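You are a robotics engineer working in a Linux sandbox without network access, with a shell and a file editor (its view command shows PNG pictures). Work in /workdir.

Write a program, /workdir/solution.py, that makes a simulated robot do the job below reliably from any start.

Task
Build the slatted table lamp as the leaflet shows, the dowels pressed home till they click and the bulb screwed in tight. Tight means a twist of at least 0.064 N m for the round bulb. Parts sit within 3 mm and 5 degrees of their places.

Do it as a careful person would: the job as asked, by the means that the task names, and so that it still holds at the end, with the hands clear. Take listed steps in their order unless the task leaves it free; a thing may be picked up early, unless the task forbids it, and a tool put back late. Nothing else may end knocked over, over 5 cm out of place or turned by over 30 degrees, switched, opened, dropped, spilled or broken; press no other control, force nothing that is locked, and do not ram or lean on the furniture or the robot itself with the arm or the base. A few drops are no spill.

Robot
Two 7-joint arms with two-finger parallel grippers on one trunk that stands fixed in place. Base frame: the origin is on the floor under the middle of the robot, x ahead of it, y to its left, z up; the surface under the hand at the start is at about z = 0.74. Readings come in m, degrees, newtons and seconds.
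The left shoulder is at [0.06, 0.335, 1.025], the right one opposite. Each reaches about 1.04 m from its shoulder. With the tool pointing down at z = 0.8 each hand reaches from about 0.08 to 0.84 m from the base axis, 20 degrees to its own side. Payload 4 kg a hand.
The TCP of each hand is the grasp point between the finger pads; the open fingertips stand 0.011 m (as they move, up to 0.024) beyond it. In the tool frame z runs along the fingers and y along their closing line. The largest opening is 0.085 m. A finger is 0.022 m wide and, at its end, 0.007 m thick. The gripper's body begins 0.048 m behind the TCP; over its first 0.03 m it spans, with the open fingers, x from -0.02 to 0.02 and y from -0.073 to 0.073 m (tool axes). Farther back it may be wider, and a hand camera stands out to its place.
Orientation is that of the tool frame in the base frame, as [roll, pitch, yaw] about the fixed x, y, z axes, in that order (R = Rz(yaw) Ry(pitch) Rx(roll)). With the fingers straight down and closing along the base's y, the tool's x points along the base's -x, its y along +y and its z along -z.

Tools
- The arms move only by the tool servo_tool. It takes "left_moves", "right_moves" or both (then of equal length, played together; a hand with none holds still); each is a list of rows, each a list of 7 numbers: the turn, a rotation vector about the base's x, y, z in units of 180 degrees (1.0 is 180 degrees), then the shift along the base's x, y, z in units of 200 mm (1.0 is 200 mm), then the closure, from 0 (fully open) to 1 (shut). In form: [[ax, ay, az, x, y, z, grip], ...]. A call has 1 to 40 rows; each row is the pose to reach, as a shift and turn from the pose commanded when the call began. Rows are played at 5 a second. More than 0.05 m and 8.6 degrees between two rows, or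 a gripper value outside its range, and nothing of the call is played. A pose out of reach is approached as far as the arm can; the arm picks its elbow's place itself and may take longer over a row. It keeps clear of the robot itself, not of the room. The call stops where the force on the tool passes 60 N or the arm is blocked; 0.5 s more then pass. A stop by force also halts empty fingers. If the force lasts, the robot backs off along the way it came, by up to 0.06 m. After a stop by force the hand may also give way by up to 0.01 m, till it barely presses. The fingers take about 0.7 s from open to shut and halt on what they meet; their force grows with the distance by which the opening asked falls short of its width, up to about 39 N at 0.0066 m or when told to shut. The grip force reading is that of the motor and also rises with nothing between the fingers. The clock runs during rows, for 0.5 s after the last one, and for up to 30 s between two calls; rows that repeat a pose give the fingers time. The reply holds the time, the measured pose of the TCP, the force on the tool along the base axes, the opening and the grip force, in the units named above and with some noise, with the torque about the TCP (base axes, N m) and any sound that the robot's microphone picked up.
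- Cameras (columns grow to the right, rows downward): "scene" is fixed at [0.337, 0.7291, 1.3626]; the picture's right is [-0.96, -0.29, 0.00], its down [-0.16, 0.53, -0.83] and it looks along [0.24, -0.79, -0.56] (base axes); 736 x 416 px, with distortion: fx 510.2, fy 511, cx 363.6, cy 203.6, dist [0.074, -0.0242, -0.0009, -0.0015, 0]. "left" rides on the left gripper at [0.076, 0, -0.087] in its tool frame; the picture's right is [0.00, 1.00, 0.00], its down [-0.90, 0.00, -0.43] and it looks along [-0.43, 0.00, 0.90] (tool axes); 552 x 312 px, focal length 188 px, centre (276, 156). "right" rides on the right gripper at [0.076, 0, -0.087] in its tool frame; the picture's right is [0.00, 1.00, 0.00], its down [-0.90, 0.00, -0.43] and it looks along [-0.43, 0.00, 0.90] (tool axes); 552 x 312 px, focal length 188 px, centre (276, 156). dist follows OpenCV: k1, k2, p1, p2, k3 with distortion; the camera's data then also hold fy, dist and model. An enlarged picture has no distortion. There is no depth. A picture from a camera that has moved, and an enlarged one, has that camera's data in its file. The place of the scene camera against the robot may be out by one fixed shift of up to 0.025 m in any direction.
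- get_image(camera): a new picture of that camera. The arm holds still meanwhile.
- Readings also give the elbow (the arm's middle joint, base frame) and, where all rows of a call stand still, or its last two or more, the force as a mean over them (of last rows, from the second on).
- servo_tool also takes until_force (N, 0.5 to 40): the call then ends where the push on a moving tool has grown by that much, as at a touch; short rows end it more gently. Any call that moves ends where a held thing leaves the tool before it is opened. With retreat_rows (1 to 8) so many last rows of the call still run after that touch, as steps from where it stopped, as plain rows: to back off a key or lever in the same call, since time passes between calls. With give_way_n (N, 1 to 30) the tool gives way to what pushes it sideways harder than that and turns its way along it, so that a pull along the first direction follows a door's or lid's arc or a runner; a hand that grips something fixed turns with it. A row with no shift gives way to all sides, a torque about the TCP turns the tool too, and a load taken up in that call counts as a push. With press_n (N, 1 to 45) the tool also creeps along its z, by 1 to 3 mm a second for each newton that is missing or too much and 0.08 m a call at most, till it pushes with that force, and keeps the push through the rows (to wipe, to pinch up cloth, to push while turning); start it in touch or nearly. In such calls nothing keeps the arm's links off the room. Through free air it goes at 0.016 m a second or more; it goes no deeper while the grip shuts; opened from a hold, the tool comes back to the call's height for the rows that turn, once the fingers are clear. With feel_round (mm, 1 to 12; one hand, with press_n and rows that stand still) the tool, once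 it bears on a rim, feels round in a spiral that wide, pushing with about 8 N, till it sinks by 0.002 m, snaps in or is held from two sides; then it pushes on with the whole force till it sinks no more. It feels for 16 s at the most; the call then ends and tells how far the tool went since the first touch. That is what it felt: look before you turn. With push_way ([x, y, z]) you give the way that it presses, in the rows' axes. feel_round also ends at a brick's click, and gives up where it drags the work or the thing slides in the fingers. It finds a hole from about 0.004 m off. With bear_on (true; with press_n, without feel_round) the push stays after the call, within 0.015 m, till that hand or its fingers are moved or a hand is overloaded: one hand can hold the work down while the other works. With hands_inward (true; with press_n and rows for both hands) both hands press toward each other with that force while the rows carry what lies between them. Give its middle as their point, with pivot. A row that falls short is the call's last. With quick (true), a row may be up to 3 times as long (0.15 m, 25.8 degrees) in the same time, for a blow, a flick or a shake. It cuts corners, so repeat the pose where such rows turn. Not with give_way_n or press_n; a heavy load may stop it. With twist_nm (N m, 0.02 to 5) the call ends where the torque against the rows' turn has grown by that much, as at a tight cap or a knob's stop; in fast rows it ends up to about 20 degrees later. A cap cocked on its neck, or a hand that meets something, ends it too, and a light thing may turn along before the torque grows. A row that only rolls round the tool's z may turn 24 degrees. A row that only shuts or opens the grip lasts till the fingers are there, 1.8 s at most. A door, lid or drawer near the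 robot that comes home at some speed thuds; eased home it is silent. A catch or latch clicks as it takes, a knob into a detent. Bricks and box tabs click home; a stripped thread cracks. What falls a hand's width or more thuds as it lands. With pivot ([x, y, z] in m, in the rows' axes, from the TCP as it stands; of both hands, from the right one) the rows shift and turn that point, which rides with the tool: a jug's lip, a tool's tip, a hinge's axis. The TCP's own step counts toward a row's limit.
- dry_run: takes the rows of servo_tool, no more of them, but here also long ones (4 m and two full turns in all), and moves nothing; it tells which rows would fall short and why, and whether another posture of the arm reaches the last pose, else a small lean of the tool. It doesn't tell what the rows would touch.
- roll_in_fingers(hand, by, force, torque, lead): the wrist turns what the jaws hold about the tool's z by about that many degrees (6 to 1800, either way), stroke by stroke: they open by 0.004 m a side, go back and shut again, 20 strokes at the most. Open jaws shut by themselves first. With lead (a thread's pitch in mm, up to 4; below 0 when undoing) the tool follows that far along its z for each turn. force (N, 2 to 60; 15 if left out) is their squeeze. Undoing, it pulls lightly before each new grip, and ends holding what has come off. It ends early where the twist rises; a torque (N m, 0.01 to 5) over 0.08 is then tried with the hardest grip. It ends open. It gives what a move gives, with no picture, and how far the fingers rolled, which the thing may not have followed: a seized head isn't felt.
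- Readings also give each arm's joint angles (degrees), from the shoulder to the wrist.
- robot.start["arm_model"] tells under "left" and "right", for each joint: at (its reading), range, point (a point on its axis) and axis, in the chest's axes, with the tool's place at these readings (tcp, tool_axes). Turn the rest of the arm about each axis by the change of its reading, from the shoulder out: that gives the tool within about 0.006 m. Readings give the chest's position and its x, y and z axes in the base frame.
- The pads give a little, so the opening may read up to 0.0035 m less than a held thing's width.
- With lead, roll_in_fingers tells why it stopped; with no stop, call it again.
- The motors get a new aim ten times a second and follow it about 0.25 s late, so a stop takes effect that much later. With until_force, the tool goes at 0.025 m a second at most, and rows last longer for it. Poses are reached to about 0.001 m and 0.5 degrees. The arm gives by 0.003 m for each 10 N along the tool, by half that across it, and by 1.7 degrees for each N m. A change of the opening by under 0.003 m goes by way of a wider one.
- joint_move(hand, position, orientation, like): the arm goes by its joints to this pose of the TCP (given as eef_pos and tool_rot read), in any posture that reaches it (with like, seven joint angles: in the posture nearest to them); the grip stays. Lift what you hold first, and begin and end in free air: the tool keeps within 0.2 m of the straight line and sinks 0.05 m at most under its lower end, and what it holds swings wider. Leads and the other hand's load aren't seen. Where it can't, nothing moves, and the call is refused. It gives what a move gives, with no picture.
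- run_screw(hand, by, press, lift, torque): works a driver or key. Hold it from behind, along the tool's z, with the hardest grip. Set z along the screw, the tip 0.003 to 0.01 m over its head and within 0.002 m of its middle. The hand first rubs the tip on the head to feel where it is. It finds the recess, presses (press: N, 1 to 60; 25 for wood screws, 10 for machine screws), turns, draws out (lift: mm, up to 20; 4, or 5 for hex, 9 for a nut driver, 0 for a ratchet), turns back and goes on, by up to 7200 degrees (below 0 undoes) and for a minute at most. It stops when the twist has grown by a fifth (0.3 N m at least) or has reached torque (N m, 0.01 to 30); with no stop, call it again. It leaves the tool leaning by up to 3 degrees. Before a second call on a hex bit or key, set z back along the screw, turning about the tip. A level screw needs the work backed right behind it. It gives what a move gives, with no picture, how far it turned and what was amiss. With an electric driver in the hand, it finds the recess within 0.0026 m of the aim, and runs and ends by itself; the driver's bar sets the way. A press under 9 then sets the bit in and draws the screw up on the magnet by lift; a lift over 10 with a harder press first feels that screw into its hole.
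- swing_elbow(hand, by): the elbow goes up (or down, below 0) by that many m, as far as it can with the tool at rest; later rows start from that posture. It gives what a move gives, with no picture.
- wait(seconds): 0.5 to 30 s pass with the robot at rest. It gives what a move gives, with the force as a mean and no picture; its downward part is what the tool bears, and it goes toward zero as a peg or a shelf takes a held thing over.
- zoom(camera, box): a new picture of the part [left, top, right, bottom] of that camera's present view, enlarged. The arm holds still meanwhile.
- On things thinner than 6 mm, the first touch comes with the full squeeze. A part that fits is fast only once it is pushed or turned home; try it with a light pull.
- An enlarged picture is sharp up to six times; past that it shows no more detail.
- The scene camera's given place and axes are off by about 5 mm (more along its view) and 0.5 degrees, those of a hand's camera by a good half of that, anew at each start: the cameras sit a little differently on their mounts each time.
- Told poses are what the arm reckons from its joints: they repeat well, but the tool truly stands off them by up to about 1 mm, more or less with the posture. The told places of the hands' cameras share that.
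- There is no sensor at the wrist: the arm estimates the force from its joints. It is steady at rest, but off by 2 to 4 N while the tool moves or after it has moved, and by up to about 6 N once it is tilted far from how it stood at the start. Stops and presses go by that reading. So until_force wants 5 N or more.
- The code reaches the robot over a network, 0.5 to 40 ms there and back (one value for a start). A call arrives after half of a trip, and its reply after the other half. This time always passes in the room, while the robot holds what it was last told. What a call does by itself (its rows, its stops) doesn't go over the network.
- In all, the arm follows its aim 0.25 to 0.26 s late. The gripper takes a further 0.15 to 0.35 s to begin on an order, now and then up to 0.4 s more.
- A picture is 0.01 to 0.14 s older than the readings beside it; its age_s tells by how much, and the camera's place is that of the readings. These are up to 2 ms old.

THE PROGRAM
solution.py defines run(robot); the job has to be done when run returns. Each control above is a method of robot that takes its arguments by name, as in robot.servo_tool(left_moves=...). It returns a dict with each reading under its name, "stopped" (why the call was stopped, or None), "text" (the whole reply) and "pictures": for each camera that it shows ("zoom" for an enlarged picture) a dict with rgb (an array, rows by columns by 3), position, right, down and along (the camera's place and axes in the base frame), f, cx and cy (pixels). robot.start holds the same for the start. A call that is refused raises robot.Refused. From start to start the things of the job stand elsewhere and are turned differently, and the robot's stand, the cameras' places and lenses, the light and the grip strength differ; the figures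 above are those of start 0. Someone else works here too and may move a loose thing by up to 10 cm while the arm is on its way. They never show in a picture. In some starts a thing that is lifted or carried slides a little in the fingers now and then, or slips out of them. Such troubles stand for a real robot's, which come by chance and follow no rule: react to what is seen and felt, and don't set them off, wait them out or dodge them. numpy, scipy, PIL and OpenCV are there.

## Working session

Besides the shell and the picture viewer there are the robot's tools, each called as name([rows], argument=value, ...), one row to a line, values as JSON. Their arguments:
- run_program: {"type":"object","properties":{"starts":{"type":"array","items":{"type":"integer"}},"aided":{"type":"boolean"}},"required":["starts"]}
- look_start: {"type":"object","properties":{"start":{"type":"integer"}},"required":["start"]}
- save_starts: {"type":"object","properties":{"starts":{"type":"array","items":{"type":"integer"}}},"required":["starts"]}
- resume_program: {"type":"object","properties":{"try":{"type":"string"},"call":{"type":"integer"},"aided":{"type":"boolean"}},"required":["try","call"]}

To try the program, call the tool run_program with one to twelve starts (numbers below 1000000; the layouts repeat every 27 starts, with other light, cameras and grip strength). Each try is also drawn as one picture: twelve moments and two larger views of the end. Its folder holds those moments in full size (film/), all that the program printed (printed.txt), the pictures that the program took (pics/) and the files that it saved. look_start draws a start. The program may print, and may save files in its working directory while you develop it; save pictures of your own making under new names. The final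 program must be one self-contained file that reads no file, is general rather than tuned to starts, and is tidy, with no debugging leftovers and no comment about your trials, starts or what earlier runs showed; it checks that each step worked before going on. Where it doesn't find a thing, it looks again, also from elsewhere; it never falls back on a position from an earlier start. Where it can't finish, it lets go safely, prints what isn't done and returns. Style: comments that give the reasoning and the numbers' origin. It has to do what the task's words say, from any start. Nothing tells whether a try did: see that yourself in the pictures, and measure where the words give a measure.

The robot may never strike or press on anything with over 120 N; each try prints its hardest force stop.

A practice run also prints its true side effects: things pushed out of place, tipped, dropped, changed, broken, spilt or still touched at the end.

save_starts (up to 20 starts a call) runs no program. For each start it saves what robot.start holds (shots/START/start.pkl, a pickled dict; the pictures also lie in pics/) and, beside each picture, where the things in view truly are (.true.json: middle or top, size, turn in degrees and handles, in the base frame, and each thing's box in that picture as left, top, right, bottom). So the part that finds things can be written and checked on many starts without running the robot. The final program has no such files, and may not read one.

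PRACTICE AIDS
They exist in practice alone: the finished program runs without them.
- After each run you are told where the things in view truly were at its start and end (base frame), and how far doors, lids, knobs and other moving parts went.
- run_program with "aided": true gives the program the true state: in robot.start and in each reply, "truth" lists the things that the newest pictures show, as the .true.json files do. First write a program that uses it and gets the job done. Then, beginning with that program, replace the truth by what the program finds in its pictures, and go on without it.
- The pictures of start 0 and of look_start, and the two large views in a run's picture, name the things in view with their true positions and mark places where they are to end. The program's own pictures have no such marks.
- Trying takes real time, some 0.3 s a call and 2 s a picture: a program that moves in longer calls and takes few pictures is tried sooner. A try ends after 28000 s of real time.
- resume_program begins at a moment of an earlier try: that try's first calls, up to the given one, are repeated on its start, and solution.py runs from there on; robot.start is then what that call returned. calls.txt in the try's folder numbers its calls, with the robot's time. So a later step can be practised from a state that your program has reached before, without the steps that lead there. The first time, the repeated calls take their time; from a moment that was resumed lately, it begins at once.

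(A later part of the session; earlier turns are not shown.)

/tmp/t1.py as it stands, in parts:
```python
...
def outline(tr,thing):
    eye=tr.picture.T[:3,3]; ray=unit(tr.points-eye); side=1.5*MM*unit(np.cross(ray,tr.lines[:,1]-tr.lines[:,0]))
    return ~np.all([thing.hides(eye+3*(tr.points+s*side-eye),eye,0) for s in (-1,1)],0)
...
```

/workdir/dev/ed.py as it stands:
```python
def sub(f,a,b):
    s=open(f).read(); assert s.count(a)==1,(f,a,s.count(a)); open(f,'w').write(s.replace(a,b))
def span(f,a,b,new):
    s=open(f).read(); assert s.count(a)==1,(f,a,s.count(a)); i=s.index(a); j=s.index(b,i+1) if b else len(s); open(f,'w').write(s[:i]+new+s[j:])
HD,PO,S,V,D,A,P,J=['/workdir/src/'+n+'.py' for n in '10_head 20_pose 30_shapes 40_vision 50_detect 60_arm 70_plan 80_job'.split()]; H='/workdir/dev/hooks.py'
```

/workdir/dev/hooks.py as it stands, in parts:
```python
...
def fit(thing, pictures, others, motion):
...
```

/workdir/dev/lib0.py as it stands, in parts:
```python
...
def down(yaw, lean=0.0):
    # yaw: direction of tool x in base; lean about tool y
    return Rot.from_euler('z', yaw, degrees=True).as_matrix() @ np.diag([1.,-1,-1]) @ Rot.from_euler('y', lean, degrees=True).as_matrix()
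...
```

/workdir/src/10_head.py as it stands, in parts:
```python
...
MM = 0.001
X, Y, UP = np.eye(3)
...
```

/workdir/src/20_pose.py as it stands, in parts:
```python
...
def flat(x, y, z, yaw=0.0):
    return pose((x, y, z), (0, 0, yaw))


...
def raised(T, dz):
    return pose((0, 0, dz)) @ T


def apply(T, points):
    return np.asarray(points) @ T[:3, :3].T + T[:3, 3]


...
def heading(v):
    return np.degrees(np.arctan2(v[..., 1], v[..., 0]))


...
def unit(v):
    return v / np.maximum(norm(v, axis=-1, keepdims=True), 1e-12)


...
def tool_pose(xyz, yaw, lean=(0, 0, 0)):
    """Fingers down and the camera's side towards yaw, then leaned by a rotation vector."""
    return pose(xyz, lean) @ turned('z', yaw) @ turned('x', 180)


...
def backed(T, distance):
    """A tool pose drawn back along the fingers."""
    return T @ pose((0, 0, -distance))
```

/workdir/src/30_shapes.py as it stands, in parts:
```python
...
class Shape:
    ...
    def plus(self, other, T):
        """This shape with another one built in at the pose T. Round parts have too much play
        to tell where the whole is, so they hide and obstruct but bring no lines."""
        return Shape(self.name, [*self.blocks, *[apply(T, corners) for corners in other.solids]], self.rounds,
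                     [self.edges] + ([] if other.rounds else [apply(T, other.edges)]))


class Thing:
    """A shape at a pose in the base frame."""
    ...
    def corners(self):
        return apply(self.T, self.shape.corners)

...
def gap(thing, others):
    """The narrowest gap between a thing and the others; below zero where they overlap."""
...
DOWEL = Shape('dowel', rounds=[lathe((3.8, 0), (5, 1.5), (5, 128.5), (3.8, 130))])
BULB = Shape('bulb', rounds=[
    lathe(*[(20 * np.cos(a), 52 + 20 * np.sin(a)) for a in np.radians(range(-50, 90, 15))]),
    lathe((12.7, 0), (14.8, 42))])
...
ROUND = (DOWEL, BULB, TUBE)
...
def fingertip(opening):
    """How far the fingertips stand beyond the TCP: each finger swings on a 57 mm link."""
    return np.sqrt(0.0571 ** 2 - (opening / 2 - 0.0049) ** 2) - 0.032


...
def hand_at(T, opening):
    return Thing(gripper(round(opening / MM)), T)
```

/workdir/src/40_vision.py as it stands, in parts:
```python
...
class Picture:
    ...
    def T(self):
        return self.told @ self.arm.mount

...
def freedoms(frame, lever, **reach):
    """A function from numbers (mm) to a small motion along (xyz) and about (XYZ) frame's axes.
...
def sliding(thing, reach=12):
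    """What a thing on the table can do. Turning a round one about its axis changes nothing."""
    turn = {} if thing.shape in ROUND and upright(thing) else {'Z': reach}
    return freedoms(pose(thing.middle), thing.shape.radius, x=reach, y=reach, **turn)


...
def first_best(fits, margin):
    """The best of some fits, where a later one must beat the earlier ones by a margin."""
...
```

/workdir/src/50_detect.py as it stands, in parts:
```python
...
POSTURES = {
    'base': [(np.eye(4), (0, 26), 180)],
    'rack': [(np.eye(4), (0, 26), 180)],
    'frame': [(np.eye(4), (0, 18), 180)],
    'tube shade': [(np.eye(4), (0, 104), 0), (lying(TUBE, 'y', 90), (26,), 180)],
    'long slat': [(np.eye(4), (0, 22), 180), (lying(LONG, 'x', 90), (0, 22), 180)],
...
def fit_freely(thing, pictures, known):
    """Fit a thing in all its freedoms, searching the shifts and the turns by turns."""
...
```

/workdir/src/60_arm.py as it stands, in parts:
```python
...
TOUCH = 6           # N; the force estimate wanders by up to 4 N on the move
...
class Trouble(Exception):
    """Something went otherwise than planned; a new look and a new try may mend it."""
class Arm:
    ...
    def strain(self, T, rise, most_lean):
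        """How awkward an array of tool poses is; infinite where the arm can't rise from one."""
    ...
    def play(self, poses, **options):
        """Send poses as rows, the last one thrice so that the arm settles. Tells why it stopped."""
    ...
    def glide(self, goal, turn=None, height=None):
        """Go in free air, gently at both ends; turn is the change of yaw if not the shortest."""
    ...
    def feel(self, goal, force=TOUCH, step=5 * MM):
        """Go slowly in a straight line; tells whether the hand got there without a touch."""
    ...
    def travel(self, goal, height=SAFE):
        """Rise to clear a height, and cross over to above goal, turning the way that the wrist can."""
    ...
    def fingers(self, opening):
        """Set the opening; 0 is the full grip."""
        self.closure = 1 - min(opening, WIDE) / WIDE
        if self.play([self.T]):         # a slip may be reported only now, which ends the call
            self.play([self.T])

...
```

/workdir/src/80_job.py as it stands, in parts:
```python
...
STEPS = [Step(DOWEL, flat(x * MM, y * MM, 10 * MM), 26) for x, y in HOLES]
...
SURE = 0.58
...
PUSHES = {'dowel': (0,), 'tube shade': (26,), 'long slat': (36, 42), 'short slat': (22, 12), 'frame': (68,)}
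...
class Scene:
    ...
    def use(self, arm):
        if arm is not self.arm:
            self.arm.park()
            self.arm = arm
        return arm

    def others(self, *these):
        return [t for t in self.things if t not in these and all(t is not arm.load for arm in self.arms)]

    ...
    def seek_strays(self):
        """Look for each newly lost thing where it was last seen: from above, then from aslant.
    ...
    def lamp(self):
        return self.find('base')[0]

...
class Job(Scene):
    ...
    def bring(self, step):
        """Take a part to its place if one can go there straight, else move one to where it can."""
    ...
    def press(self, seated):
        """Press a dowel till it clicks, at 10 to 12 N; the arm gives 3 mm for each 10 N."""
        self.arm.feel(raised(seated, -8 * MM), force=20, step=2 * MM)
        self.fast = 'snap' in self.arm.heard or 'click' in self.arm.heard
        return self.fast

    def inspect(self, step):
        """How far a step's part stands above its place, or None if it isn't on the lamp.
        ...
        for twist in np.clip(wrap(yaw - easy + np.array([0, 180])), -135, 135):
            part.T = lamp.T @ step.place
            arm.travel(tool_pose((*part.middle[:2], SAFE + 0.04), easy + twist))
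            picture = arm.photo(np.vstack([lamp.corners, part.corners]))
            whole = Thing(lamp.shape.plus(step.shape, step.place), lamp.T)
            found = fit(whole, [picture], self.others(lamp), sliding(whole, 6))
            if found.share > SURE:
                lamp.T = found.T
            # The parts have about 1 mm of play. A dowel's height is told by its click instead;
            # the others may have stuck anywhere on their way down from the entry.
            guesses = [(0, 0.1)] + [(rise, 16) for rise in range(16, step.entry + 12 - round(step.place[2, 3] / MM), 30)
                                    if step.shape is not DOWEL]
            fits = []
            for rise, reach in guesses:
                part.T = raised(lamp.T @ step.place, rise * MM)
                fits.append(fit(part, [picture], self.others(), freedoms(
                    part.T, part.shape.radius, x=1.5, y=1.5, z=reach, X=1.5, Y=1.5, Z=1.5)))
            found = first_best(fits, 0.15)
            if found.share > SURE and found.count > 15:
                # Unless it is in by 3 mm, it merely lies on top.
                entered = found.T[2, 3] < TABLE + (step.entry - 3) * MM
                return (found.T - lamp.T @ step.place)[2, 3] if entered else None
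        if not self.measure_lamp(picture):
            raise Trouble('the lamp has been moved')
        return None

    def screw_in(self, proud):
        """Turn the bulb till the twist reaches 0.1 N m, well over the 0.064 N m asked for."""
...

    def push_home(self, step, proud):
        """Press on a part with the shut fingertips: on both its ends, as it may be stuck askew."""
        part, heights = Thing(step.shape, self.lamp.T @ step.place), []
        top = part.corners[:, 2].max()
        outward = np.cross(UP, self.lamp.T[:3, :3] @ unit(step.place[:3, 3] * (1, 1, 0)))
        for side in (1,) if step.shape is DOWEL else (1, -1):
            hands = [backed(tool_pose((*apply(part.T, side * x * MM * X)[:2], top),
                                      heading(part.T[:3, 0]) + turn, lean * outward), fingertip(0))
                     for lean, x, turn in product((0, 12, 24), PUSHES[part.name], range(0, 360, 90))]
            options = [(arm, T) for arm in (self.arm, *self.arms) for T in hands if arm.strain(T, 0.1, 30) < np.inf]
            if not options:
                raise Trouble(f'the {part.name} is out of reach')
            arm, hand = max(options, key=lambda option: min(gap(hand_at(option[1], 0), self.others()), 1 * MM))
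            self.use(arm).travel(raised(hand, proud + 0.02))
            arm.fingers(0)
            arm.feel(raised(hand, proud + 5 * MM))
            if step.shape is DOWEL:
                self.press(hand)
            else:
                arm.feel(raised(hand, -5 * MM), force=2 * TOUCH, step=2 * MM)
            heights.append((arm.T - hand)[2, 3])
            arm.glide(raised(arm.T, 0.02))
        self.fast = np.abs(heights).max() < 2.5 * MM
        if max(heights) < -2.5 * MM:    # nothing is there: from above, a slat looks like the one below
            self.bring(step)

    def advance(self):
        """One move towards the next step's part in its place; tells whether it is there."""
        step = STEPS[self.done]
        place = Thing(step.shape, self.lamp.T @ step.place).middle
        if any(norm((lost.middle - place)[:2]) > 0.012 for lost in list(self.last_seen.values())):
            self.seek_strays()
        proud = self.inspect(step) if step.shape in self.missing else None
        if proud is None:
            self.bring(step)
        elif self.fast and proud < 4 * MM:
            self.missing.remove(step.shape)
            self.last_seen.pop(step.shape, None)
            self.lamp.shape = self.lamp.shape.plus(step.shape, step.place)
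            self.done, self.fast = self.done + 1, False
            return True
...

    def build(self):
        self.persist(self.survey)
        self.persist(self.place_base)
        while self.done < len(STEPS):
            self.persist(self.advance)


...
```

```bash
cd /workdir && for r in runs/015_start11{0,1,2,3,6}; do awk '/===== STEP 14/{f=1} f&&/push_home/{g=1} g&&/u12/' $r/log.txt | cut -c1-120; done; for r in runs/015_start1*; do awk '/> push_home (long|short|tube)/{g=1;print $4,$5,$6} /> inspect/{g=0} g&&/u12/' $r/log.txt | head -3| cut -c1-110; done; grep -n "TABLE =" src/*.py; cat src/50_detect.py
```

```text
 408  863.2   . r8u12 [462.7  76.  895.4] [-180.    0.   79.] F [-2.5  0.9  5. ] w0.0 j1 37 j2 44 j7 25 
 415  874.1   . r7u12 [437.  -57.7 895.5] [180.   0.  79.] F [-1.5  0.7  5.4] w0.0 j1 24 j2 32 j7 33 
 494 1085.6   . r8u12 [526.7 -81.4 896.1] [-180.   -0.   15.] F [-0.5 -0.3  7.2] w0.0 j1 34 j2 37 j7 -6 
 501 1096.7   . r8u12 [ 395.2 -118.4  895.9] [180.  -0.  15.] F [-2.3 -1.6  9.6] w0.0 j1 41 j2 22 j7 -11 
 600 1291.3   . r7u12 [578.3 -85.6 895.7] [180.  -0. -75.] F [ 0.2 -1.3  6.3] w0.0 j1 39 j2 44 j7 -86 
 607 1302.4   . r8u12 [543.2  46.  895.9] [-180.    0.  -75.] F [-0.1  0.4  9.6] w0.0 j1 50 j2 50 j7 -100 
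 525 1119.3   . r8u12 [587.1  28.  895.6] [-180.    0.   45.] F [-0.7 -1.2  8.4] w0.0 j1 26 j2 54 j7 2 
 532 1130.2   . r7u12 [491.  -68.7 895.6] [180.  -1.  45.] F [2.  0.3 5.2] w0.0 j1 17 j2 36 j7 1 
 510 1121.3   . r7u12 [545.   47.  895.5] [-180.    0.  104.] F [-1.6 -0.6  4.4] w0.0 j1 30 j2 50 j7 58 
 517 1132.5   . r8u12 [577.3 -85.1 895.8] [180.   0. 104.] F [-3.7 -2.1  7.2] w0.0 j1 16 j2 44 j7 69 
push_home long slat
 379  837.6   . l35u12 [537.6  25.6 851.5] [180.   0.  -0.] F [ 1.  -0.2  0.8] w0.0 j1 30 j2 45 j7 -35 
 385  852.6   . l35u12 [464.5  25.7 851.6] [-180.    0.   -0.] F [ 1.1  0.  -0.6] w0.0 j1 34 j2 38 j7 -40 
push_home long slat
 341  780.8   . l22u12 [614.8 -49.2 811.6] [-180.    0.  -75.] F [-3.   3.6  7.7] w0.0 j1 30 j2 63 j7 36 
 348  797.4   . l22u12 [592.8  32.7 811.7] [-180.    0.  -75.] F [-2.6  1.9  7.7] w0.0 j1 23 j2 54 j7 38 
push_home long slat
 299  666.9   . l22u12 [528.1  46.6 836.8] [155.  -0.  45.] F [-1.9  0.2  1. ] w0.0 j1 26 j2 34 j7 -48 STOP ro
 305  682.0   . l22u12 [474.2  -6.1 811.1] [156.   0.  45.] F [-3.7 -0.1  3.1] w0.0 j1 37 j2 36 j7 -60 STOP ro
push_home long slat
 318  718.9   . r21u12 [535.8 -56.2 811.3] [156.  -0. -90.] F [-3.1 -3.7 10.3] w0.0 j1 16 j2 65 j7 -124 
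 325  738.5   . r20u12 [536.5  15.3 814.1] [-180.   24.   -0.] F [-0.9 -2.4  2.1] w0.0 j1 20 j2 73 j7 -43 STOP
push_home long slat
 326  766.1   . l20u12 [609.8  24.3 811.2] [156.  -0. -15.] F [-3.1  3.2  9.7] w0.0 j1 13 j2 56 j7 8 
 333  782.8   . l20u12 [540.1  42.5 811.2] [156.   0. -15.] F [-3.   1.3 10.4] w0.0 j1 12 j2 48 j7 12 
push_home tube shade
 355  853.2   . l8u12 [466.1  39.1 894. ] [180.  -0.  -1.] F [-0.9  0.7  7.1] w0.0 j1 52 j2 35 j7 -20 
 362  863.6   . l7u12 [413.2  39.7 893.8] [-180.    0.   -1.] F [-1.5  1.6  9.1] w0.0 j1 57 j2 31 j7 -24 
push_home long slat
 422  965.7   . l20u12 [437.3 -58.6 814.2] [ 180.   24. -166.] F [-0.8  0.5  2.7] w0.0 j1 51 j2 44 j7 71 STOP 
 428  980.9   . l20u12 [ 455.2 -128.6  814.5] [ 180.   24. -166.] F [-1.2  0.9  0.9] w0.0 j1 53 j2 51 j7 77 ST
src/10_head.py:15:TABLE = 0.74                                # height of the table top
# ---------------------------------------------------------------- finding things on the table

CELL = 3 * MM
GRID = np.stack(np.meshgrid(*[np.arange(*span, CELL) for span in WORK_AREA], [0.0], indexing='ij'), -1)[:, :, 0]


def lying(shape, axis, angle):
    """The pose of a shape tipped over, resting on z = 0 with its middle over the origin."""
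    tipped = Thing(shape, turned(axis, angle))
    return pose((*-tipped.middle[:2], -tipped.corners[:, 2].min())) @ tipped.T


# How each thing can rest, the heights (mm) at which it then fills its footprint, and the turn
# after which it looks the same. The first posture is the one in which it is delivered.
# Big things come first, as small ones fit onto them too. A standing dowel has too small a
# footprint; it is looked for along the rack.
POSTURES = {
    'base': [(np.eye(4), (0, 26), 180)],
    'rack': [(np.eye(4), (0, 26), 180)],
    'frame': [(np.eye(4), (0, 18), 180)],
    'tube shade': [(np.eye(4), (0, 104), 0), (lying(TUBE, 'y', 90), (26,), 180)],
    'long slat': [(np.eye(4), (0, 22), 180), (lying(LONG, 'x', 90), (0, 22), 180)],
    'short slat': [(np.eye(4), (0, 22), 180), (lying(SHORT, 'x', 90), (0, 22), 180)],
    'bulb': [(np.eye(4), (52,), 0), (lying(BULB, 'y', 82), (18,), 360)],
    'dowel': [(pose((0, 0, 6 * MM)), None, 0), (lying(DOWEL, 'y', 90), (5,), 180)],
}


def unexplained(picture, known, value):
    """A picture's foreground, with this value wherever a known thing shows."""
    seen = picture.foreground.copy()
    for thing in known:
        for corners in thing.shape.solids:
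            corners = apply(thing.T, corners)
            if picture.shows(corners).any():
                outline = cv2.convexHull(np.int32(picture.project(corners).clip(-3000, 3000).round()))
                cv2.polylines(cv2.fillConvexPoly(seen, outline, value), [outline], True, value, 3)
    return seen


def plan_view(pictures, heights, known):
    """Per cell of the table: towards +1 if something fills it at all these heights, else -1.

    Where a known thing covers the view, that is weak evidence that nothing else is there.
    """
    total, weight = 0.0, 1e-3
    for picture in pictures:
        seen = unexplained(picture, known, -0.3)
        layers = [cv2.remap(seen, np.float32(picture.project(GRID + UP * (TABLE + h * MM))),
                            None, cv2.INTER_LINEAR) for h in heights]
        # Steep views count most: flat ones are coarse, and tall things cover much of them.
        steep = unit(picture.T[:3, 3] - GRID - UP * TABLE)[..., 2] ** 4
        total = total + steep * np.min(layers, 0)
        weight = weight + steep * np.abs(np.min(layers, 0))
    return np.float32(total / (weight + 0.05))


def footprint(thing):
    """The cells round the origin that a thing covers."""
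    half = int(norm(thing.corners[:, :2], axis=1).max() / CELL) + 5
    mask = np.zeros((2 * half + 1,) * 2, np.uint8)
    for corners in thing.shape.solids:
        cells = apply(thing.T, corners)[:, 1::-1] / CELL * 8 + half * 8 + 3.5
        mask = np.maximum(mask, cv2.resize(cv2.fillConvexPoly(
            np.zeros(np.multiply(mask.shape, 8), np.uint8), cv2.convexHull(np.int32(cells.round())), 255),
            mask.shape, interpolation=cv2.INTER_AREA))
    return np.float32(mask) / 255


def likely_places(shape, posture, pictures, known):
    """Where a footprint is filled and the 9 mm round it are bare table, the best first."""
    rest, heights, period = posture
    if shape.name == 'base':        # the lamp grows with each slat
        heights += (shape.edges[..., 2].max() / MM,)
    plan = plan_view(pictures, heights, known)
    yaws, scores = np.arange(0, period or 1, 5), []
    for yaw in yaws:
        core = footprint(Thing(shape, turned('z', yaw) @ rest))
        band = cv2.dilate(core, cv2.getStructuringElement(cv2.MORPH_ELLIPSE, (7, 7))) - core
        scores.append(cv2.filter2D(plan, -1, (core / core.sum() - band / band.sum()) / 2,
                                   borderType=cv2.BORDER_CONSTANT))
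    best, turn = np.max(scores, 0), np.argmax(scores, 0)
    peaks = np.argwhere((best == cv2.dilate(best, np.ones((5, 5)))) & (best > 0.25))
    for cell in sorted(map(tuple, peaks), key=lambda cell: -best[cell]):
        yield Thing(shape, flat(*GRID[cell][:2], TABLE, yaws[turn[cell]]) @ rest)


def emptiness(thing, picture):
    """The share of a thing's skin in view through which the picture shows the table."""
    skin = thing.skin
    pixels = picture.project(skin[picture.shows(skin, picture.in_front)]).round().astype(int)
    seen = cv2.dilate(picture.foreground, np.ones((3, 3)))[pixels[:, 1], pixels[:, 0]]
    return np.sum(seen < -0.8) / max(len(seen), 0.3 * len(skin))


def part_of_longer(thing, pictures, others, share):
    """Whether what was taken for a short slat is better explained as the end of a long one."""
    rivals = [Thing(LONG, thing.T @ pose(x * X)) for x in (-0.02, 0.02) if thing.shape is SHORT]
    return any(fit(rival, pictures, others, sliding(rival, 3)).share > share for rival in rivals)


def judge(thing, pictures, known):
    """Fit a guess to the two pictures that show it best; returns the evidence for it, or 0."""
    shown = {p: p.shows(thing.skin[::5], [*known, *p.in_front]).mean() for p in pictures}
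    if max(shown.values()) < 0.5:
        return 0
    views = sorted(pictures, key=lambda p: shown[p] / norm(p.T[:3, 3] - thing.middle) ** 3)
    # The lamp has many edges that don't show, with the same wood on both sides; in return its
    # outline must be filled to the full.
    reach, least, most = (20, 0.52, 0.03) if thing.name == 'base' and thing.shape is not BASE else (10, 0.68, 0.14)
    thing.T, share, count = fit(thing, views[-2:], known, sliding(thing, reach))
    real = (share > least and count > 12 and max(emptiness(thing, view) for view in views[-3:]) < most
            and not part_of_longer(thing, views[-2:], known, share))
    return (share - least + 0.05) ** 2 * count if real else 0


def overlap(a, b):
    """Whether the footprints of two things share more than rough fits may (150 mm2)."""
    outlines = [[cv2.convexHull(np.float32(apply(thing.T, corners)[:, :2] / MM))
                 for corners in thing.shape.solids] for thing in (a, b)]
    return any(cv2.intersectConvexConvex(p, q)[0] > 150 for p, q in product(*outlines))


def room_for(thing, known, clutter):
    """Things don't overlap, but for a standing dowel, which needs a hole on the rack's axis."""
    near = [k for k in known if norm(k.middle - thing.middle) < k.shape.radius + thing.shape.radius]
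    if thing.shape is DOWEL and upright(thing):
        return gap(thing, [k for k in near if k.shape is not RACK]) > 10 * MM and any(
            (np.abs(apply(inv(k.T), thing.middle)[:2]) < (0.12, 0.008)).all()
            for k in near if k.shape is RACK)
    return (not any(overlap(thing, k) for k in near)
            and (norm(clutter[:, :2] - thing.middle[:2], axis=1) > 9 * MM).all())


def discover(shapes, pictures, known, clutter):
    """Look in wide pictures for things of these shapes, beside those that are known.

    Fallen things are looked for only once the clutter is mapped, as it has look-alikes.
    """
    found = []
    for name, postures in POSTURES.items():
        wanted, guesses = [shape for shape in shapes if shape.name == name], []
        for posture in postures[:2 if len(clutter) else 1] if wanted else ():
            if posture[1] is None:
                guesses += [Thing(DOWEL, rack.T @ pose(x * X) @ posture[0]) for rack in known + found
                            if rack.shape is RACK for x in np.arange(-0.105, 0.11, 0.015)]
                continue
            places = likely_places(wanted[0], posture, pictures, known + found)
            guesses += islice((g for g in places if room_for(g, known + found, clutter)), 4 * len(wanted) + 22)
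        if name == 'base':      # with an odd slat on it, the lamp is not the same turned round
            guesses += [Thing(guess.shape, guess.T @ turned('z', 180)) for guess in guesses]
        # From afar a slat on its side looks much like an upright one, which is the likelier.
        merits = [judge(guess, pictures, known + found) * (1 if upright(guess) else 0.5)
                  for guess in guesses]
        for i in np.argsort(merits)[::-1]:
            if wanted and merits[i] > 0 and room_for(guesses[i], known + found, clutter):
                found.append(guesses[i])
                wanted.pop()
        if name == 'base' and wanted:       # its parts would be taken for loose ones
            break
    return found


def map_clutter(pictures, known):
    """Points that fill whatever is neither bare table nor a known thing.

    Its height can't be seen. The tallest such thing is the leaflet, which leans back from its
    foot, rising 1.3 mm per mm to 0.25 m; all clutter is taken to do so, from 20 mm on.
    """
    taken = cv2.morphologyEx(np.uint8(plan_view(pictures, (0,), known) > -0.05),
                             cv2.MORPH_OPEN, np.ones((5, 5)))
    depth = np.zeros(taken.shape)
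    for row in range(1, len(taken)):
        depth[row] = taken[row] * (depth[row - 1] + CELL)
    cells, tops = GRID[::3, ::3][taken[::3, ::3] > 0], depth[::3, ::3][taken[::3, ::3] > 0]
    tops = np.minimum(0.02 + 1.3 * tops, 0.25)
    return np.vstack([(cells + UP * (TABLE + tops - down)[:, None])[tops > down]
                      for down in np.arange(0, 0.25, 0.02)])


# ---------------------------------------------------------------- parts that fell onto others

def perched(thing):
    """Whether a thing rests otherwise than in one of its postures on the table."""
    return all(abs(thing.middle[2] - TABLE - apply(rest, thing.shape.middle)[2]) > 2 * MM
               for rest, _, _ in POSTURES[thing.name])


def carve(cells, pictures, known, clutter):
    """Per cell of a volume: the share of the pictures that show something unexplained there,
    or -1 where one shows the table through it or something else stands."""
    votes, empty = 0.0, np.pad(~inside(cells)[1:-1, 1:-1, 1:-1], 1, constant_values=True)
    for picture in pictures:
        seen = unexplained(picture, known, 0)
        for pixel in picture.project(clutter[picture.shows(clutter)]):      # 10 pixels are about 15 mm
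            cv2.circle(seen, np.int32(pixel), 10, 0, -1)
        pixels = np.float32(picture.project(cells)).reshape(len(cells), -1, 2)
        sharp, grown = (cv2.remap(image, pixels, None, cv2.INTER_LINEAR).reshape(empty.shape)
                        for image in (seen, cv2.dilate(seen, np.ones((3, 3)))))
        votes, empty = votes + sharp / len(pictures), empty | (grown < -0.8)
    rest = cells[~empty]
    taken = cKDTree(clutter).query(rest, distance_upper_bound=0.015)[0] < np.inf
    for thing in known:
        taken |= thing.distances(rest) < -1 * MM
    empty[~empty] = taken
    return np.where(empty, -1, votes)


def fillings(shape, cells, volume):
    """Poses in which a shape fills the volume best: random ones, improved by trial and error."""
    random = np.random.default_rng(0)
    body = random.uniform(shape.corners.min(0), shape.corners.max(0), (2000, 3))
    body = body[Thing(shape, np.eye(4)).distances(body) < 0][:100] - shape.middle
    seeds = cells[volume > 0.35]

    def score(middles, turns):
        points = middles[:, None] + body @ turns.as_matrix().transpose(0, 2, 1)
        index = np.clip((points - cells[0, 0, 0]) / CELL + 0.5, 0, np.array(volume.shape) - 1)
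        # Seen from above, the space over a thing is hard to tell from it; but parts lie low.
        return volume[tuple(index.astype(int).transpose(2, 0, 1))].mean(1) - 3 * np.maximum(middles[:, 2] - TABLE - 0.03, 0)

    if not len(seeds):
        return
    turns = Rotation.random(40000, random)
    middles = random.choice(seeds, len(turns)) - turns.apply(random.choice(body, len(turns)))
    best = score(middles, turns).argsort()[-40:]
    for spread in np.geomspace(12 * MM, 1 * MM, 30):
        middles, turns = np.repeat(middles[best], 60, 0), turns[np.repeat(best, 60)]
        # Steps are taken in the shape's own axes and a few at a time; the first stays put.
        steps = random.normal(0, spread, (40, 60, 6)) * (random.random((40, 60, 6)) < 0.4)
        steps[:, 0] = 0
        shifts, twists = np.hsplit(steps.reshape(-1, 6), 2)
        middles, turns = middles + turns.apply(shifts), turns * Rotation.from_rotvec(twists / body.std(0)[[1, 2, 0]].clip(0.02))
        scores = score(middles, turns)
        best = scores.reshape(40, 60).argmax(1) + 60 * np.arange(40)
    kept = []
    for i in best[scores[best].argsort()[::-1]]:
        if scores[i] > 0.1 and all(norm(middles[i] - middle) > 8 * MM for middle in kept):
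            kept.append(middles[i])
            yield pose(middles[i], turns[i].as_rotvec(degrees=True)) @ pose(-shape.middle)


def fit_freely(thing, pictures, known):
    """Fit a thing in all its freedoms, searching the shifts and the turns by turns."""
    for wide, far in (('xyz', 5), ('XYZ', 15), ('xyz', 5), ('XYZ', 5)):
        reach = {axis: far if axis in wide else 1.5 for axis in 'xyzXYZ'[:5 if thing.shape in ROUND else 6]}
        found = fit(thing, pictures, known, freedoms(thing.T @ pose(thing.shape.middle), thing.shape.radius, **reach))
        thing = Thing(thing.shape, found.T)
    return found


def find_perched(lost, pictures, known, clutter):
    """Look for a part in any attitude within 0.2 m of where it was, in pictures from several sides."""
    shape, (x, y, _) = lost.shape, lost.middle
    across, heights = np.arange(-0.2, 0.2, CELL), np.arange(-CELL, 0.18, CELL)
    cells = np.stack(np.meshgrid(x + across, y + across, TABLE + heights, indexing='ij'), -1)
    # After a short fall it lies much as it was held, on the first thing under it.
    fallen = Thing(shape, lost.T)
    while min(gap(fallen, known), fallen.corners[:, 2].min() - TABLE) > 1 * MM:
        fallen.T = raised(fallen.T, -2 * MM)
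    fits = [fit_freely(Thing(shape, fit(fallen, pictures, known, sliding(fallen, 25)).T), pictures, known)]
    for T in islice(fillings(shape, cells, carve(cells, pictures, known, clutter)), 6):
        guesses = [T]
        if shape in (LONG, SHORT):      # its outline hardly tells which way its holes point
            level = np.degrees(np.arctan2(T[2, 1], T[2, 2]))
            guesses = [T @ pose(shape.middle, (roll - level) * X) @ pose(-shape.middle) for roll in range(0, 180, 15)]
            guesses.sort(key=lambda T: -fit(Thing(shape, T), pictures, known, sliding(Thing(shape, T), 3)).share)
        fits += [fit_freely(Thing(shape, guess), pictures, known) for guess in guesses[:3]]

    def merit(found):
        thing = Thing(shape, found.T)
        sunk = -min(0, gap(thing, known), thing.corners[:, 2].min() - TABLE)
        bare = max(emptiness(thing, picture) for picture in pictures)
        return found.share ** 4 * found.count / (1 + (sunk / (4 * MM)) ** 2 + (bare / 0.1) ** 2)

    # Long edges don't tell how far along them a part lies, nor its ends where they point:
    # so the best fits are shifted along the part, and swung about either end, while that helps.
    length = UP if shape in ROUND else X
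    ends = [pose(shape.middle + side * 0.04 * length) for side in (-1, 1)]
    moves = [pose(side * 0.012 * length) for side in (-1, 1)]
    moves += [end @ pose(turn=side * 10 * axis) @ inv(end)
              for end, side, axis in product(ends, (-1, 1), (Y, np.cross(Y, length)))]
    for best in sorted(fits, key=merit)[:-3:-1]:
        for _ in range(4):
            better = max((fit_freely(Thing(shape, best.T @ move), pictures, known) for move in moves), key=merit)
            if merit(better) < 1.05 * merit(best):
                break
            fits.append(best := better)
    best = max(fits, key=merit)
    if best.share < 0.7 or merit(best) < 12:
        return None
    # A round part's turn about its axis is free; it is taken as in its lying posture.
    return Thing(shape, best.T @ turned('z', heading(-best.T[2]) * (shape in ROUND)))
```

```bash
cd /workdir && cat > /tmp/e.py <<'E'
exec(open('/workdir/dev/ed.py').read())
span(J,"            # The parts have about 1 mm of play. A dowel's height","            if found.share > SURE and found.count > 15:",'''            # The parts have about 1 mm of play. A dowel's height is told by its click instead;
            # the others may have stuck, askew by up to 5 degrees, anywhere on their way down.
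            rises = range(14, step.entry + 12 - round(step.place[2, 3] / MM), 18) if step.shape is not DOWEL else ()
            fits = []
            for rise in (0, *rises):
                part.T = raised(lamp.T @ step.place, rise * MM)
                found = fit(part, [picture], self.others(), freedoms(
                    part.T, part.shape.radius, x=1.5, y=1.5, z=10 if rise else 0.1, X=1.5, Z=1.5,
                    Y=7 if rise and step.shape not in ROUND else 1.5))
                if not rise or (found.T - lamp.T @ step.place)[2, 3] > 4 * MM:
                    fits.append(found)
            # From above, 10 mm of height hardly show on a slat: in doubt it counts as stuck.
            found = first_best([fits[0], max(fits[1:] or fits, key=lambda other: other.share)],
                               0.15 if step.shape in ROUND else -0.05)
''')
span(J,"    def push_home(self, step, proud):","    def build(self):",'''    def push_home(self, step, proud):
        """Press on a part with the shut fingertips, at both its ends as it may be stuck askew.

        Tells whether it clicked, or was felt within 2.5 mm of its proper height.
        """
        part, heights = Thing(step.shape, self.lamp.T @ step.place), []
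        top = part.corners[:, 2].max()
        outward = np.cross(UP, self.lamp.T[:3, :3] @ unit(step.place[:3, 3] * (1, 1, 0)))
        for side in (1,) if step.shape is DOWEL else (1, -1):
            hands = [backed(tool_pose((*apply(part.T, side * x * MM * X)[:2], top),
                                      heading(part.T[:3, 0]) + turn, lean * outward), fingertip(0))
                     for lean, x, turn in product((0, 12, 24), PUSHES[part.name], range(0, 360, 90))]
            # Leaning fingers touch with an edge first; they are rounded and give, by 1.5 mm in all.
            hands = [raised(T, top - 1.5 * MM - hand_at(T, 0).corners[:, 2].min()) for T in hands]
            options = [(arm, T) for arm in (self.arm, *self.arms) for T in hands if arm.strain(T, 0.1, 30) < np.inf]
            if not options:
                raise Trouble(f'the {part.name} is out of reach')
            arm, hand = max(options, key=lambda option: min(gap(hand_at(option[1], 0), self.others()), 1 * MM))
            self.use(arm).travel(raised(hand, proud + 0.02))
            arm.fingers(0)
            arm.feel(raised(hand, proud + 6 * MM))
            if step.shape is DOWEL:
                self.press(hand)
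            else:
                arm.feel(raised(hand, -5 * MM), force=2 * TOUCH, step=2 * MM)
            heights.append((arm.T - hand)[2, 3])
            arm.glide(raised(arm.T, 0.02))
        self.fast = np.abs(heights).max() < 2.5 * MM
        if max(heights) < -2.5 * MM:    # nothing is there: from above, a slat looks like the one below
            self.bring(step)
            return False
        return self.fast

    def advance(self):
        """One move towards the next step's part in its place; tells whether it is there."""
        step = STEPS[self.done]
        place = Thing(step.shape, self.lamp.T @ step.place).middle
        if any(norm((lost.middle - place)[:2]) > 0.012 for lost in list(self.last_seen.values())):
            self.seek_strays()
        proud = self.inspect(step) if step.shape in self.missing else None
        home = proud is not None and proud < 4 * MM and self.fast
        if proud is None:
            self.bring(step)
        elif not home and step.shape is BULB:
            self.screw_in(proud)
        elif home or self.push_home(step, proud):
            self.missing.remove(step.shape)
            self.last_seen.pop(step.shape, None)
            self.lamp.shape = self.lamp.shape.plus(step.shape, step.place)
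            self.done, self.fast = self.done + 1, False
            return True
        return False

''')
E
python3 /tmp/e.py; cat /tmp/t8.py; grep -n "PERCH\|INJECT" runs/015_start115/log.txt; ls runs/015_start115/perch*; grep -h "> push_home dowel" -A8 runs/01[345]*/log.txt | grep "u20" | cut -c1-140
```

```text
exec(open('/workdir/dev/off.py').read())
TN={v.name:k for k,v in NAMES.items()}
def load(run,n):
    d=pickle.load(open(f'/workdir/runs/{run}/perch{n:04d}.pkl','rb'))
    P=[loadpic(f'/workdir/runs/{run}/p{k:04d}.pkl') for k in d['pics']]
    K=[Thing(lampshape(d['done']) if n=='base' else SH[n],T) for n,T in d['known']]
    tr={tuple(t['centre']):t for p in P for t in p.d['truth'] if t['name']==TN[d['name']]}
    return d,P,K,list(tr.values())
f0=fit_freely
def fit_freely(t,p,k):
    r=f0(t,p,k); n=Thing(t.shape,r.T); print('  ',t.middle,t.T[:3,2].round(2),'->',n.middle,r.T[:3,2].round(2),round(r.share,2),r.count,round(max(emptiness(n,q) for q in p),2)); G.append(n); return r
if __name__=='__main__':
  ims=[]
  for a in sys.argv[1:]:
    run,n=a.split(':'); d,P,K,tr=load(run,int(n)); G=[]
    print(a,d['name'],[(t['centre'],t['tilt']) for t in tr], 'known',[k.middle.round(3).tolist() for k in K if k.name==d['name']])
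    t=find_perched(Thing(SH[d['name']],d['spot'] if np.ndim(d['spot'])==2 else pose(d['spot']-SH[d['name']].middle)),P,K,d['clutter']); print(' =>',t and t.middle)
    c=min(tr,key=lambda t:t['centre'][2] if d['name']=='dowel' else norm((t['centre']-(d['spot'] if np.ndim(d['spot'])==1 else d['spot'][:3,3]))[:2]))['centre']
    for p in P:
        im=draw(p,K+([t] if t else G[1:2]),3); q=p.project(np.array(c))*3
        ims.append(cv2.getRectSubPix(im,(330,300),tuple(map(float,q))))
  save(ims,5)
84:  87  217.8    INJECTED DROP dowel
103: 102  245.7   PERCH dowel 9.3s none
runs/015_start115/perch0102.pkl
 248  527.3    . l9u20 [435.3 -28.9 903.9] [180.  -0.  30.] F [ 1.7  2.  12.5] w0.0 j1 66 j2 39 j7 -53  heard: snap
 146  357.9    . r9u20 [ 563.5 -129.9  903.8] [180.  -0. 105.] F [ 1.4 -0.5 11.4] w0.0 j1 -3 j2 47 j7 58  heard: snap
 255  577.2    . l9u20 [529.5  -4.9 903.9] [ 180.    0. -166.] F [-0.9  2.6  8. ] w0.0 j1 18 j2 48 j7 112  heard: snap
 306  677.7    . l9u20 [439.9 -28.7 903.7] [-180.    0. -165.] F [-0.1  0.6 10.5] w0.0 j1 30 j2 38 j7 110  heard: snap
```

```bash
cd /workdir && python3 - <<'E'
exec(open('/workdir/dev/ed.py').read())
sub(J,"Tells whether it clicked, or was felt within 2.5 mm of its proper height.","Tells whether it is then felt within 2.5 mm of its proper height.")
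E
python3 /tmp/t8.py 015_start115:102
```

```text
015_start115:102 dowel [([0.77, 0.28, 0.811], 0), ([0.77, 0.24, 0.811], 0), ([0.77, 0.2, 0.811], 0), ([0.453, -0.074, 0.771], 90)] known [[0.77, 0.201, 0.811], [0.77, 0.241, 0.811], [0.769, 0.28, 0.811]]
   [ 0.5039 -0.0326  0.8047] [-0.02 -0.01  1.  ] -> [ 0.5066 -0.0368  0.804 ] [ 0.14 -0.15  0.98] 0.29 137 0.42
   [ 0.5049 -0.035   0.7922] [ 0.14 -0.15  0.98] -> [ 0.5054 -0.0367  0.7967] [ 0.15 -0.13  0.98] 0.24 124 0.33
   [ 0.5082 -0.0386  0.8157] [ 0.14 -0.15  0.98] -> [ 0.5086 -0.0409  0.815 ] [ 0.12 -0.09  0.99] 0.33 162 0.37
   [ 0.5024 -0.0424  0.8031] [ 0.03 -0.29  0.96] -> [ 0.4985 -0.0403  0.8083] [ 0.27 -0.08  0.96] 0.26 151 0.22
   [ 0.5009 -0.0328  0.8048] [-0.   -0.05  1.  ] -> [ 0.4926 -0.0321  0.8085] [-0.01 -0.06  1.  ] 0.24 173 0.51
   [ 0.5105 -0.0311  0.8037] [ 0.24 -0.01  0.97] -> [ 0.5113 -0.0303  0.8061] [ 0.23 -0.07  0.97] 0.26 180 0.54
   [ 0.512  -0.0407  0.802 ] [ 0.27 -0.24  0.93] -> [ 0.51   -0.0397  0.8016] [ 0.07 -0.09  0.99] 0.31 131 0.35
   [ 0.5107 -0.0313  0.8049] [ 0.03 -0.29  0.96] -> [ 0.5094 -0.0298  0.8004] [ 0.23 -0.06  0.97] 0.26 163 0.49
   [ 0.5122 -0.0408  0.8032] [-0.   -0.05  1.  ] -> [ 0.5137 -0.0398  0.8027] [ 0.02 -0.09  1.  ] 0.31 141 0.38
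   [ 0.5026 -0.0426  0.8043] [ 0.24 -0.01  0.97] -> [ 0.4984 -0.0401  0.8047] [ 0.29 -0.08  0.95] 0.27 145 0.22
   [ 0.5011 -0.033   0.8059] [ 0.27 -0.24  0.93] -> [ 0.5028 -0.0309  0.8155] [ 0.23 -0.08  0.97] 0.26 179 0.43
   [ 0.5071 -0.0398  0.8031] [ 0.12 -0.09  0.99] -> [ 0.5075 -0.0399  0.8045] [ 0.12 -0.1   0.99] 0.31 138 0.32
   [ 0.51   -0.0419  0.8268] [ 0.12 -0.09  0.99] -> [ 0.5015 -0.0425  0.8329] [ 0.11 -0.09  0.99] 0.32 201 0.4
   [ 0.5045 -0.0465  0.8143] [ 0.02 -0.23  0.97] -> [ 0.5026 -0.0405  0.8125] [ 0.26 -0.09  0.96] 0.29 155 0.27
   [ 0.5029 -0.0368  0.8154] [-0.02  0.01  1.  ] -> [ 0.4987 -0.0413  0.8202] [ 0.15 -0.08  0.99] 0.26 183 0.32
   [ 0.5125 -0.0351  0.8144] [0.22 0.06 0.97] -> [ 0.5097 -0.0365  0.8069] [0.27 0.05 0.96] 0.22 176 0.36
   [ 0.5141 -0.0448  0.8133] [ 0.26 -0.18  0.95] -> [ 0.5148 -0.0412  0.8166] [ 0.01 -0.08  1.  ] 0.28 185 0.48
   [ 0.5127 -0.0352  0.8156] [ 0.02 -0.23  0.97] -> [ 0.5108 -0.0342  0.8216] [ 0.06 -0.31  0.95] 0.25 228 0.94
   [ 0.5143 -0.0449  0.8145] [-0.02  0.01  1.  ] -> [ 0.5106 -0.0496  0.8169] [0.08 0.05 1.  ] 0.23 201 0.23
   [ 0.5046 -0.0466  0.8155] [0.22 0.06 0.97] -> [ 0.5021 -0.0461  0.8127] [0.25 0.03 0.97] 0.23 184 0.2
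   [ 0.503  -0.0369  0.8166] [ 0.26 -0.18  0.95] -> [ 0.503  -0.0404  0.8127] [ 0.24 -0.1   0.97] 0.31 152 0.28
   [ 0.5002 -0.0415  0.8211] [ 0.11 -0.09  0.99] -> [ 0.5013 -0.0425  0.8326] [ 0.11 -0.09  0.99] 0.32 199 0.4
   [ 0.5028 -0.0436  0.8448] [ 0.11 -0.09  0.99] -> [ 0.5028 -0.0439  0.848 ] [ 0.09 -0.09  0.99] 0.34 228 0.48
   [ 0.4974 -0.0482  0.8323] [ 0.01 -0.23  0.97] -> [ 0.4973 -0.0425  0.8339] [ 0.19 -0.08  0.98] 0.25 189 0.43
   [ 0.4958 -0.0385  0.8333] [-0.03  0.01  1.  ] -> [ 0.4939 -0.0337  0.84  ] [ 0.08 -0.08  0.99] 0.27 227 0.69
   [ 0.5055 -0.0368  0.8324] [0.21 0.06 0.98] -> [ 0.5066 -0.0321  0.8284] [ 0.23 -0.07  0.97] 0.25 198 0.53
   [ 0.5071 -0.0464  0.8314] [ 0.25 -0.18  0.95] -> [ 0.5095 -0.0446  0.8324] [ 0.13 -0.14  0.98] 0.28 192 0.45
   [ 0.5056 -0.0369  0.8336] [ 0.01 -0.23  0.97] -> [ 0.5044 -0.0406  0.8398] [ 0.03 -0.17  0.99] 0.31 237 0.64
   [ 0.5072 -0.0466  0.8326] [-0.03  0.01  1.  ] -> [ 0.5123 -0.0488  0.83  ] [-0.04  0.03  1.  ] 0.23 239 0.33
   [ 0.4976 -0.0483  0.8335] [0.21 0.06 0.98] -> [ 0.4953 -0.0504  0.8334] [0.23 0.05 0.97] 0.21 212 0.29
   [ 0.496  -0.0386  0.8345] [ 0.25 -0.18  0.95] -> [ 0.4952 -0.0396  0.8338] [ 0.23 -0.19  0.95] 0.24 188 0.63
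 => None
```

View /tmp/m.png

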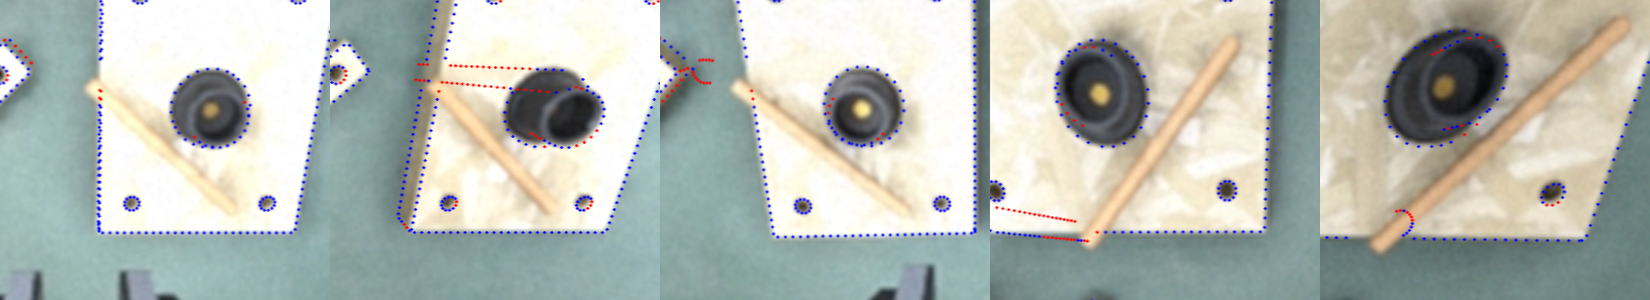

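```bash
cd /workdir && python3 - <<'E'
exec(open('/workdir/dev/ed.py').read())
sub(D,'''def find_perched(lost,''','''def on_the_base(shape, pictures, known):
    """Poses of a small part lying on the base's top, where no table shows round its outline.

    Every place is tried, in steps of twice what a fit reaches.
    """
    rest, _, period = POSTURES[shape.name][1]
    guesses = [Thing(shape, lamp.T @ flat(x * MM, y * MM, 26 * MM, yaw) @ rest)
               for lamp in known if lamp.name == 'base'
               for x, y, yaw in product(range(-72, 73, 24), range(-60, 61, 24), range(0, period, 20))]
    fits = [fit(guess, pictures[-2:], known, sliding(guess)) for guess in guesses if gap(guess, known) > -8 * MM]
    return [found.T for found in sorted(fits, key=lambda found: found.share ** 4 * found.count)[-4:]]


def find_perched(lost,''')
sub(D,'''
    def merit(found):''','''    if shape in (DOWEL, BULB):
        fits += [fit_freely(Thing(shape, T), pictures, known) for T in on_the_base(shape, pictures, known)]

    def merit(found):''')
E
cat /tmp/t10.py; time python3 /tmp/t10.py new 015_start115:102; grep -H "PERCH \(dowel\|bulb\)" runs/01[2-5]*/log.txt | cut -c1-150
```

```text
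src=open('/tmp/t8.py').read(); exec(src[:src.index('f0=fit_freely')])
if sys.argv[1]=='old': exec(open('/tmp/50_old.py').read()); SH={s.name:s for s in (BASE,RACK,FRAME,TUBE,BULB,DOWEL,LONG,SHORT)}
for f in (['/workdir/runs/%s/perch%04d.pkl'%(a.split(':')[0],int(a.split(':')[1])) for a in sys.argv[2:]] or sorted(glob.glob('/workdir/runs/01[3-9]*/perch*.pkl'))):
    run,n=f.split('/')[-2],int(f[-8:-4]); d,P,K,tr=load(run,n); t0=time.time()
    lost=Thing(SH[d['name']],d['spot'] if np.ndim(d['spot'])==2 else pose(d['spot']-SH[d['name']].middle))
    tr=[t for t in tr if all(norm(k.middle-t['centre'])>0.01 for k in K) and (t['tilt']>2 or abs(t['centre'][2]-0.815)>0.002)]
    tr=sorted(tr,key=lambda t:norm((t['centre']-lost.middle)[:2]))[:1]
    t=find_perched(lost,P,K,d['clutter'])
    print(run[2:],n,d['name'],[(t['centre'],t['tilt']) for t in tr],t and tr and ((t.middle-tr[0]['centre'])*1000).round().tolist(),t and round(np.degrees(np.arccos(t.T[2,2]))),'%.0fs'%(time.time()-t0),flush=True)
5_start115 102 dowel [([0.453, -0.074, 0.771], 90)] [-1.0, -1.0, -1.0] 89 14s
runs/013_start3/log.txt:  80  211.8   PERCH bulb 2.4s none
runs/013_start3/log.txt: 130  321.9    PERCH dowel 2.4s [564.7 142.9 765. ] err [1.7 0.9 2. ] tilt 73.2/74
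runs/013_start54/log.txt: 174  386.6   PERCH dowel 2.4s [664.6 292.2 805.8] err [-105.4    2.2   -5.2] tilt 0.4/0
runs/013_start55/log.txt: 104  249.7   PERCH dowel 1.9s none
runs/013_start55/log.txt: 193  425.4   PERCH dowel 2.6s [662.  231.4 767.2] err [ 2.  -0.6  0.2] tilt 87.5/90
runs/013_start56/log.txt:  80  196.5   PERCH dowel 2.3s [654.  310.1 805.1] err [ 0.  -0.9  0.1] tilt 0.5/0
runs/013_start56/log.txt: 114  260.4   PERCH dowel 2.2s [657.2 310.  805.1] err [ 0.2 -1.   0.1] tilt 2.7/3
runs/013_start56/log.txt: 176  374.6   PERCH dowel 2.5s [577.6 390.8 761.5] err [ 0.6 -0.2  0.5] tilt 75.5/76
runs/013_start62/log.txt: 190  391.5   PERCH dowel 2.6s none
runs/013_start62/log.txt: 225  481.3   PERCH dowel 2.5s none
runs/013_start62/log.txt: 244  524.5   PERCH dowel 2.3s none
runs/013_start62/log.txt: 263  570.8   PERCH dowel 2.3s none
runs/013_start62/log.txt: 286  637.6   PERCH dowel 2.0s none
runs/013_start63/log.txt: 155  332.8   PERCH dowel 2.4s [665.3 327.8 805.4] err [ 0.3 -2.2  0.4] tilt 0.6/0
runs/013_start67/log.txt:  81  205.9   PERCH dowel 2.7s none
runs/013_start67/log.txt: 188  422.0   PERCH bulb 2.5s none
runs/014_start67/log.txt: 161  335.2   PERCH dowel 2.7s [715.8 346.3 761.3] err [1.8 0.3 0.3] tilt 74.9/105
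runs/014_start81/log.txt: 208  430.1   PERCH bulb 0.7s none
runs/014_start83/log.txt: 168  353.5    PERCH bulb 2.9s [544.1  -5.1 757.9] err [-0.9 -1.1 -0.1] tilt 81.2/82
runs/014_start84/log.txt:  62  165.7   PERCH bulb 1.2s none
runs/014_start85/log.txt: 118  273.4   PERCH dowel 3.4s [755.6 210.3 771. ] err [ 1.6 -0.7  2. ] tilt 88.7/90
runs/014_start85/log.txt: 197  423.7   PERCH dowel 2.3s [693.4 149.9 745.4] err [ 0.4 -0.1  0.4] tilt 89.9/90
runs/014_start86/log.txt: 126  278.4   PERCH dowel 2.6s [677.  208.  745.6] err [ 0.  -0.   0.6] tilt 89.7/90
runs/014_start87/log.txt: 138  309.4   PERCH dowel 2.3s [583.4 188.3 745.6] err [ 0.4 -1.7  0.6] tilt 89.4/90
runs/014_start88/log.txt: 126  285.0   PERCH dowel 2.5s [588.6 150.2 746.6] err [-3.4  0.2  1.6] tilt 89.9/90
runs/014_start89/log.txt: 153  329.0   PERCH dowel 2.9s [718.2 219.9 767.9] err [ 1.2 -1.1 -0.1] tilt 86.0/92
runs/014_start89/log.txt: 212  497.5   PERCH dowel 3.2s [716.3 217.7 767.8] err [ 1.3 -1.3 -0.2] tilt 85.9/92
runs/014_start89/log.txt: 263  660.7   PERCH dowel 2.9s [713.  212.9 769.3] err [-2.  -0.1  1.3] tilt 84.3/92
runs/014_start89/log.txt: 318  826.7   PERCH dowel 2.9s [716.4 210.6 767.2] err [-1.6  0.6 -0.8] tilt 88.3/92
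runs/014_start89/log.txt: 369  989.7   PERCH dowel 3.0s [719.6 208.3 767.8] err [ 2.6  0.3 -0.2] tilt 87.8/92
runs/014_start89/log.txt: 430 1160.0   PERCH dowel 3.2s [717.3 203.9 769.2] err [-0.7 -1.1  1.2] tilt 85.2/93
runs/014_start89/log.txt: 491 1333.5   PERCH dowel 3.1s [716.4 200.6 768.8] err [-2.6 -1.4  0.8] tilt 84.7/93
runs/014_start89/log.txt: 552 1505.9   PERCH dowel 3.0s [721.1 199.7 767.2] err [ 1.1 -0.3 -0.8] tilt 88.3/93
runs/014_start89/log.txt: 607 1672.8   PERCH dowel 3.8s [725.1 199.1 767.3] err [ 1.1  0.1 -0.7] tilt 88.4/93
runs/014_start89/log.txt: 668 1847.0   PERCH dowel 3.4s [721.7 192.  768.8] err [-1.3 -1.   0.8] tilt 85.9/93
runs/014_start89/log.txt: 721 2013.8   PERCH dowel 3.4s [724.8 189.3 768.3] err [ 1.8 -0.7  0.3] tilt 86.1/93
runs/014_start89/log.txt: 772 2178.4   PERCH dowel 3.3s [723.7 185.3 768.7] err [ 1.7 -1.7  0.7] tilt 86.2/93
runs/014_start89/log.txt: 824 2343.0   PERCH dowel 3.0s [719.4 180.4 769.6] err [-2.6  0.4  1.6] tilt 83.8/93
runs/014_start89/log.txt: 885 2514.9   PERCH dowel 3.6s [725.  176.8 769.4] err [ 2.  -1.2  1.4] tilt 85.2/93
runs/014_start89/log.txt: 939 2681.8   PERCH dowel 3.5s [723.8 173.4 769.1] err [ 0.8 -1.6  1.1] tilt 84.9/93
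runs/014_start89/log.txt: 993 2848.3   PERCH dowel 3.1s [723.2 167.5 768.4] err [-0.8  0.5  0.4] tilt 85.6/93
runs/014_start89/log.txt:1056 3021.4   PERCH dowel 2.9s [724.4 158.2 767.3] err [ 3.4 -0.8 -0.7] tilt 87.6/93
runs/014_start89/log.txt:1107 3185.1   PERCH dowel 3.3s none
runs/014_start91/log.txt: 148  322.9   PERCH dowel 3.0s none
runs/015_start112/log.txt: 123  287.5   PERCH dowel 14.4s [708.9 217.  769.5] err [-1.1  0.   1.5] tilt 88.0/92
runs/015_start115/log.txt: 102  245.7   PERCH dowel 9.3s none
runs/015_start117/log.txt: 129  293.3   PERCH dowel 10.5s [770.8 290.7 826.1] err [ 0.8  0.7 15.1] tilt 0.3/0
runs/015_start118/log.txt: 127  298.5   PERCH dowel 13.0s [833.5 209.4 760.5] err [ 6.5  2.4 -0.5] tilt 75.6/76
runs/015_start118/log.txt: 208  496.3   PERCH dowel 11.2s [830.9 207.5 761.9] err [3.9 1.5 0.9] tilt 74.7/76
runs/015_start119/log.txt: 117  273.8   PERCH dowel 14.1s [617.3 113.6 766.3] err [-0.7  1.6  0.3] tilt 70.6/109
real	0m14.343s
user	0m14.573s
sys	0m0.372s
```

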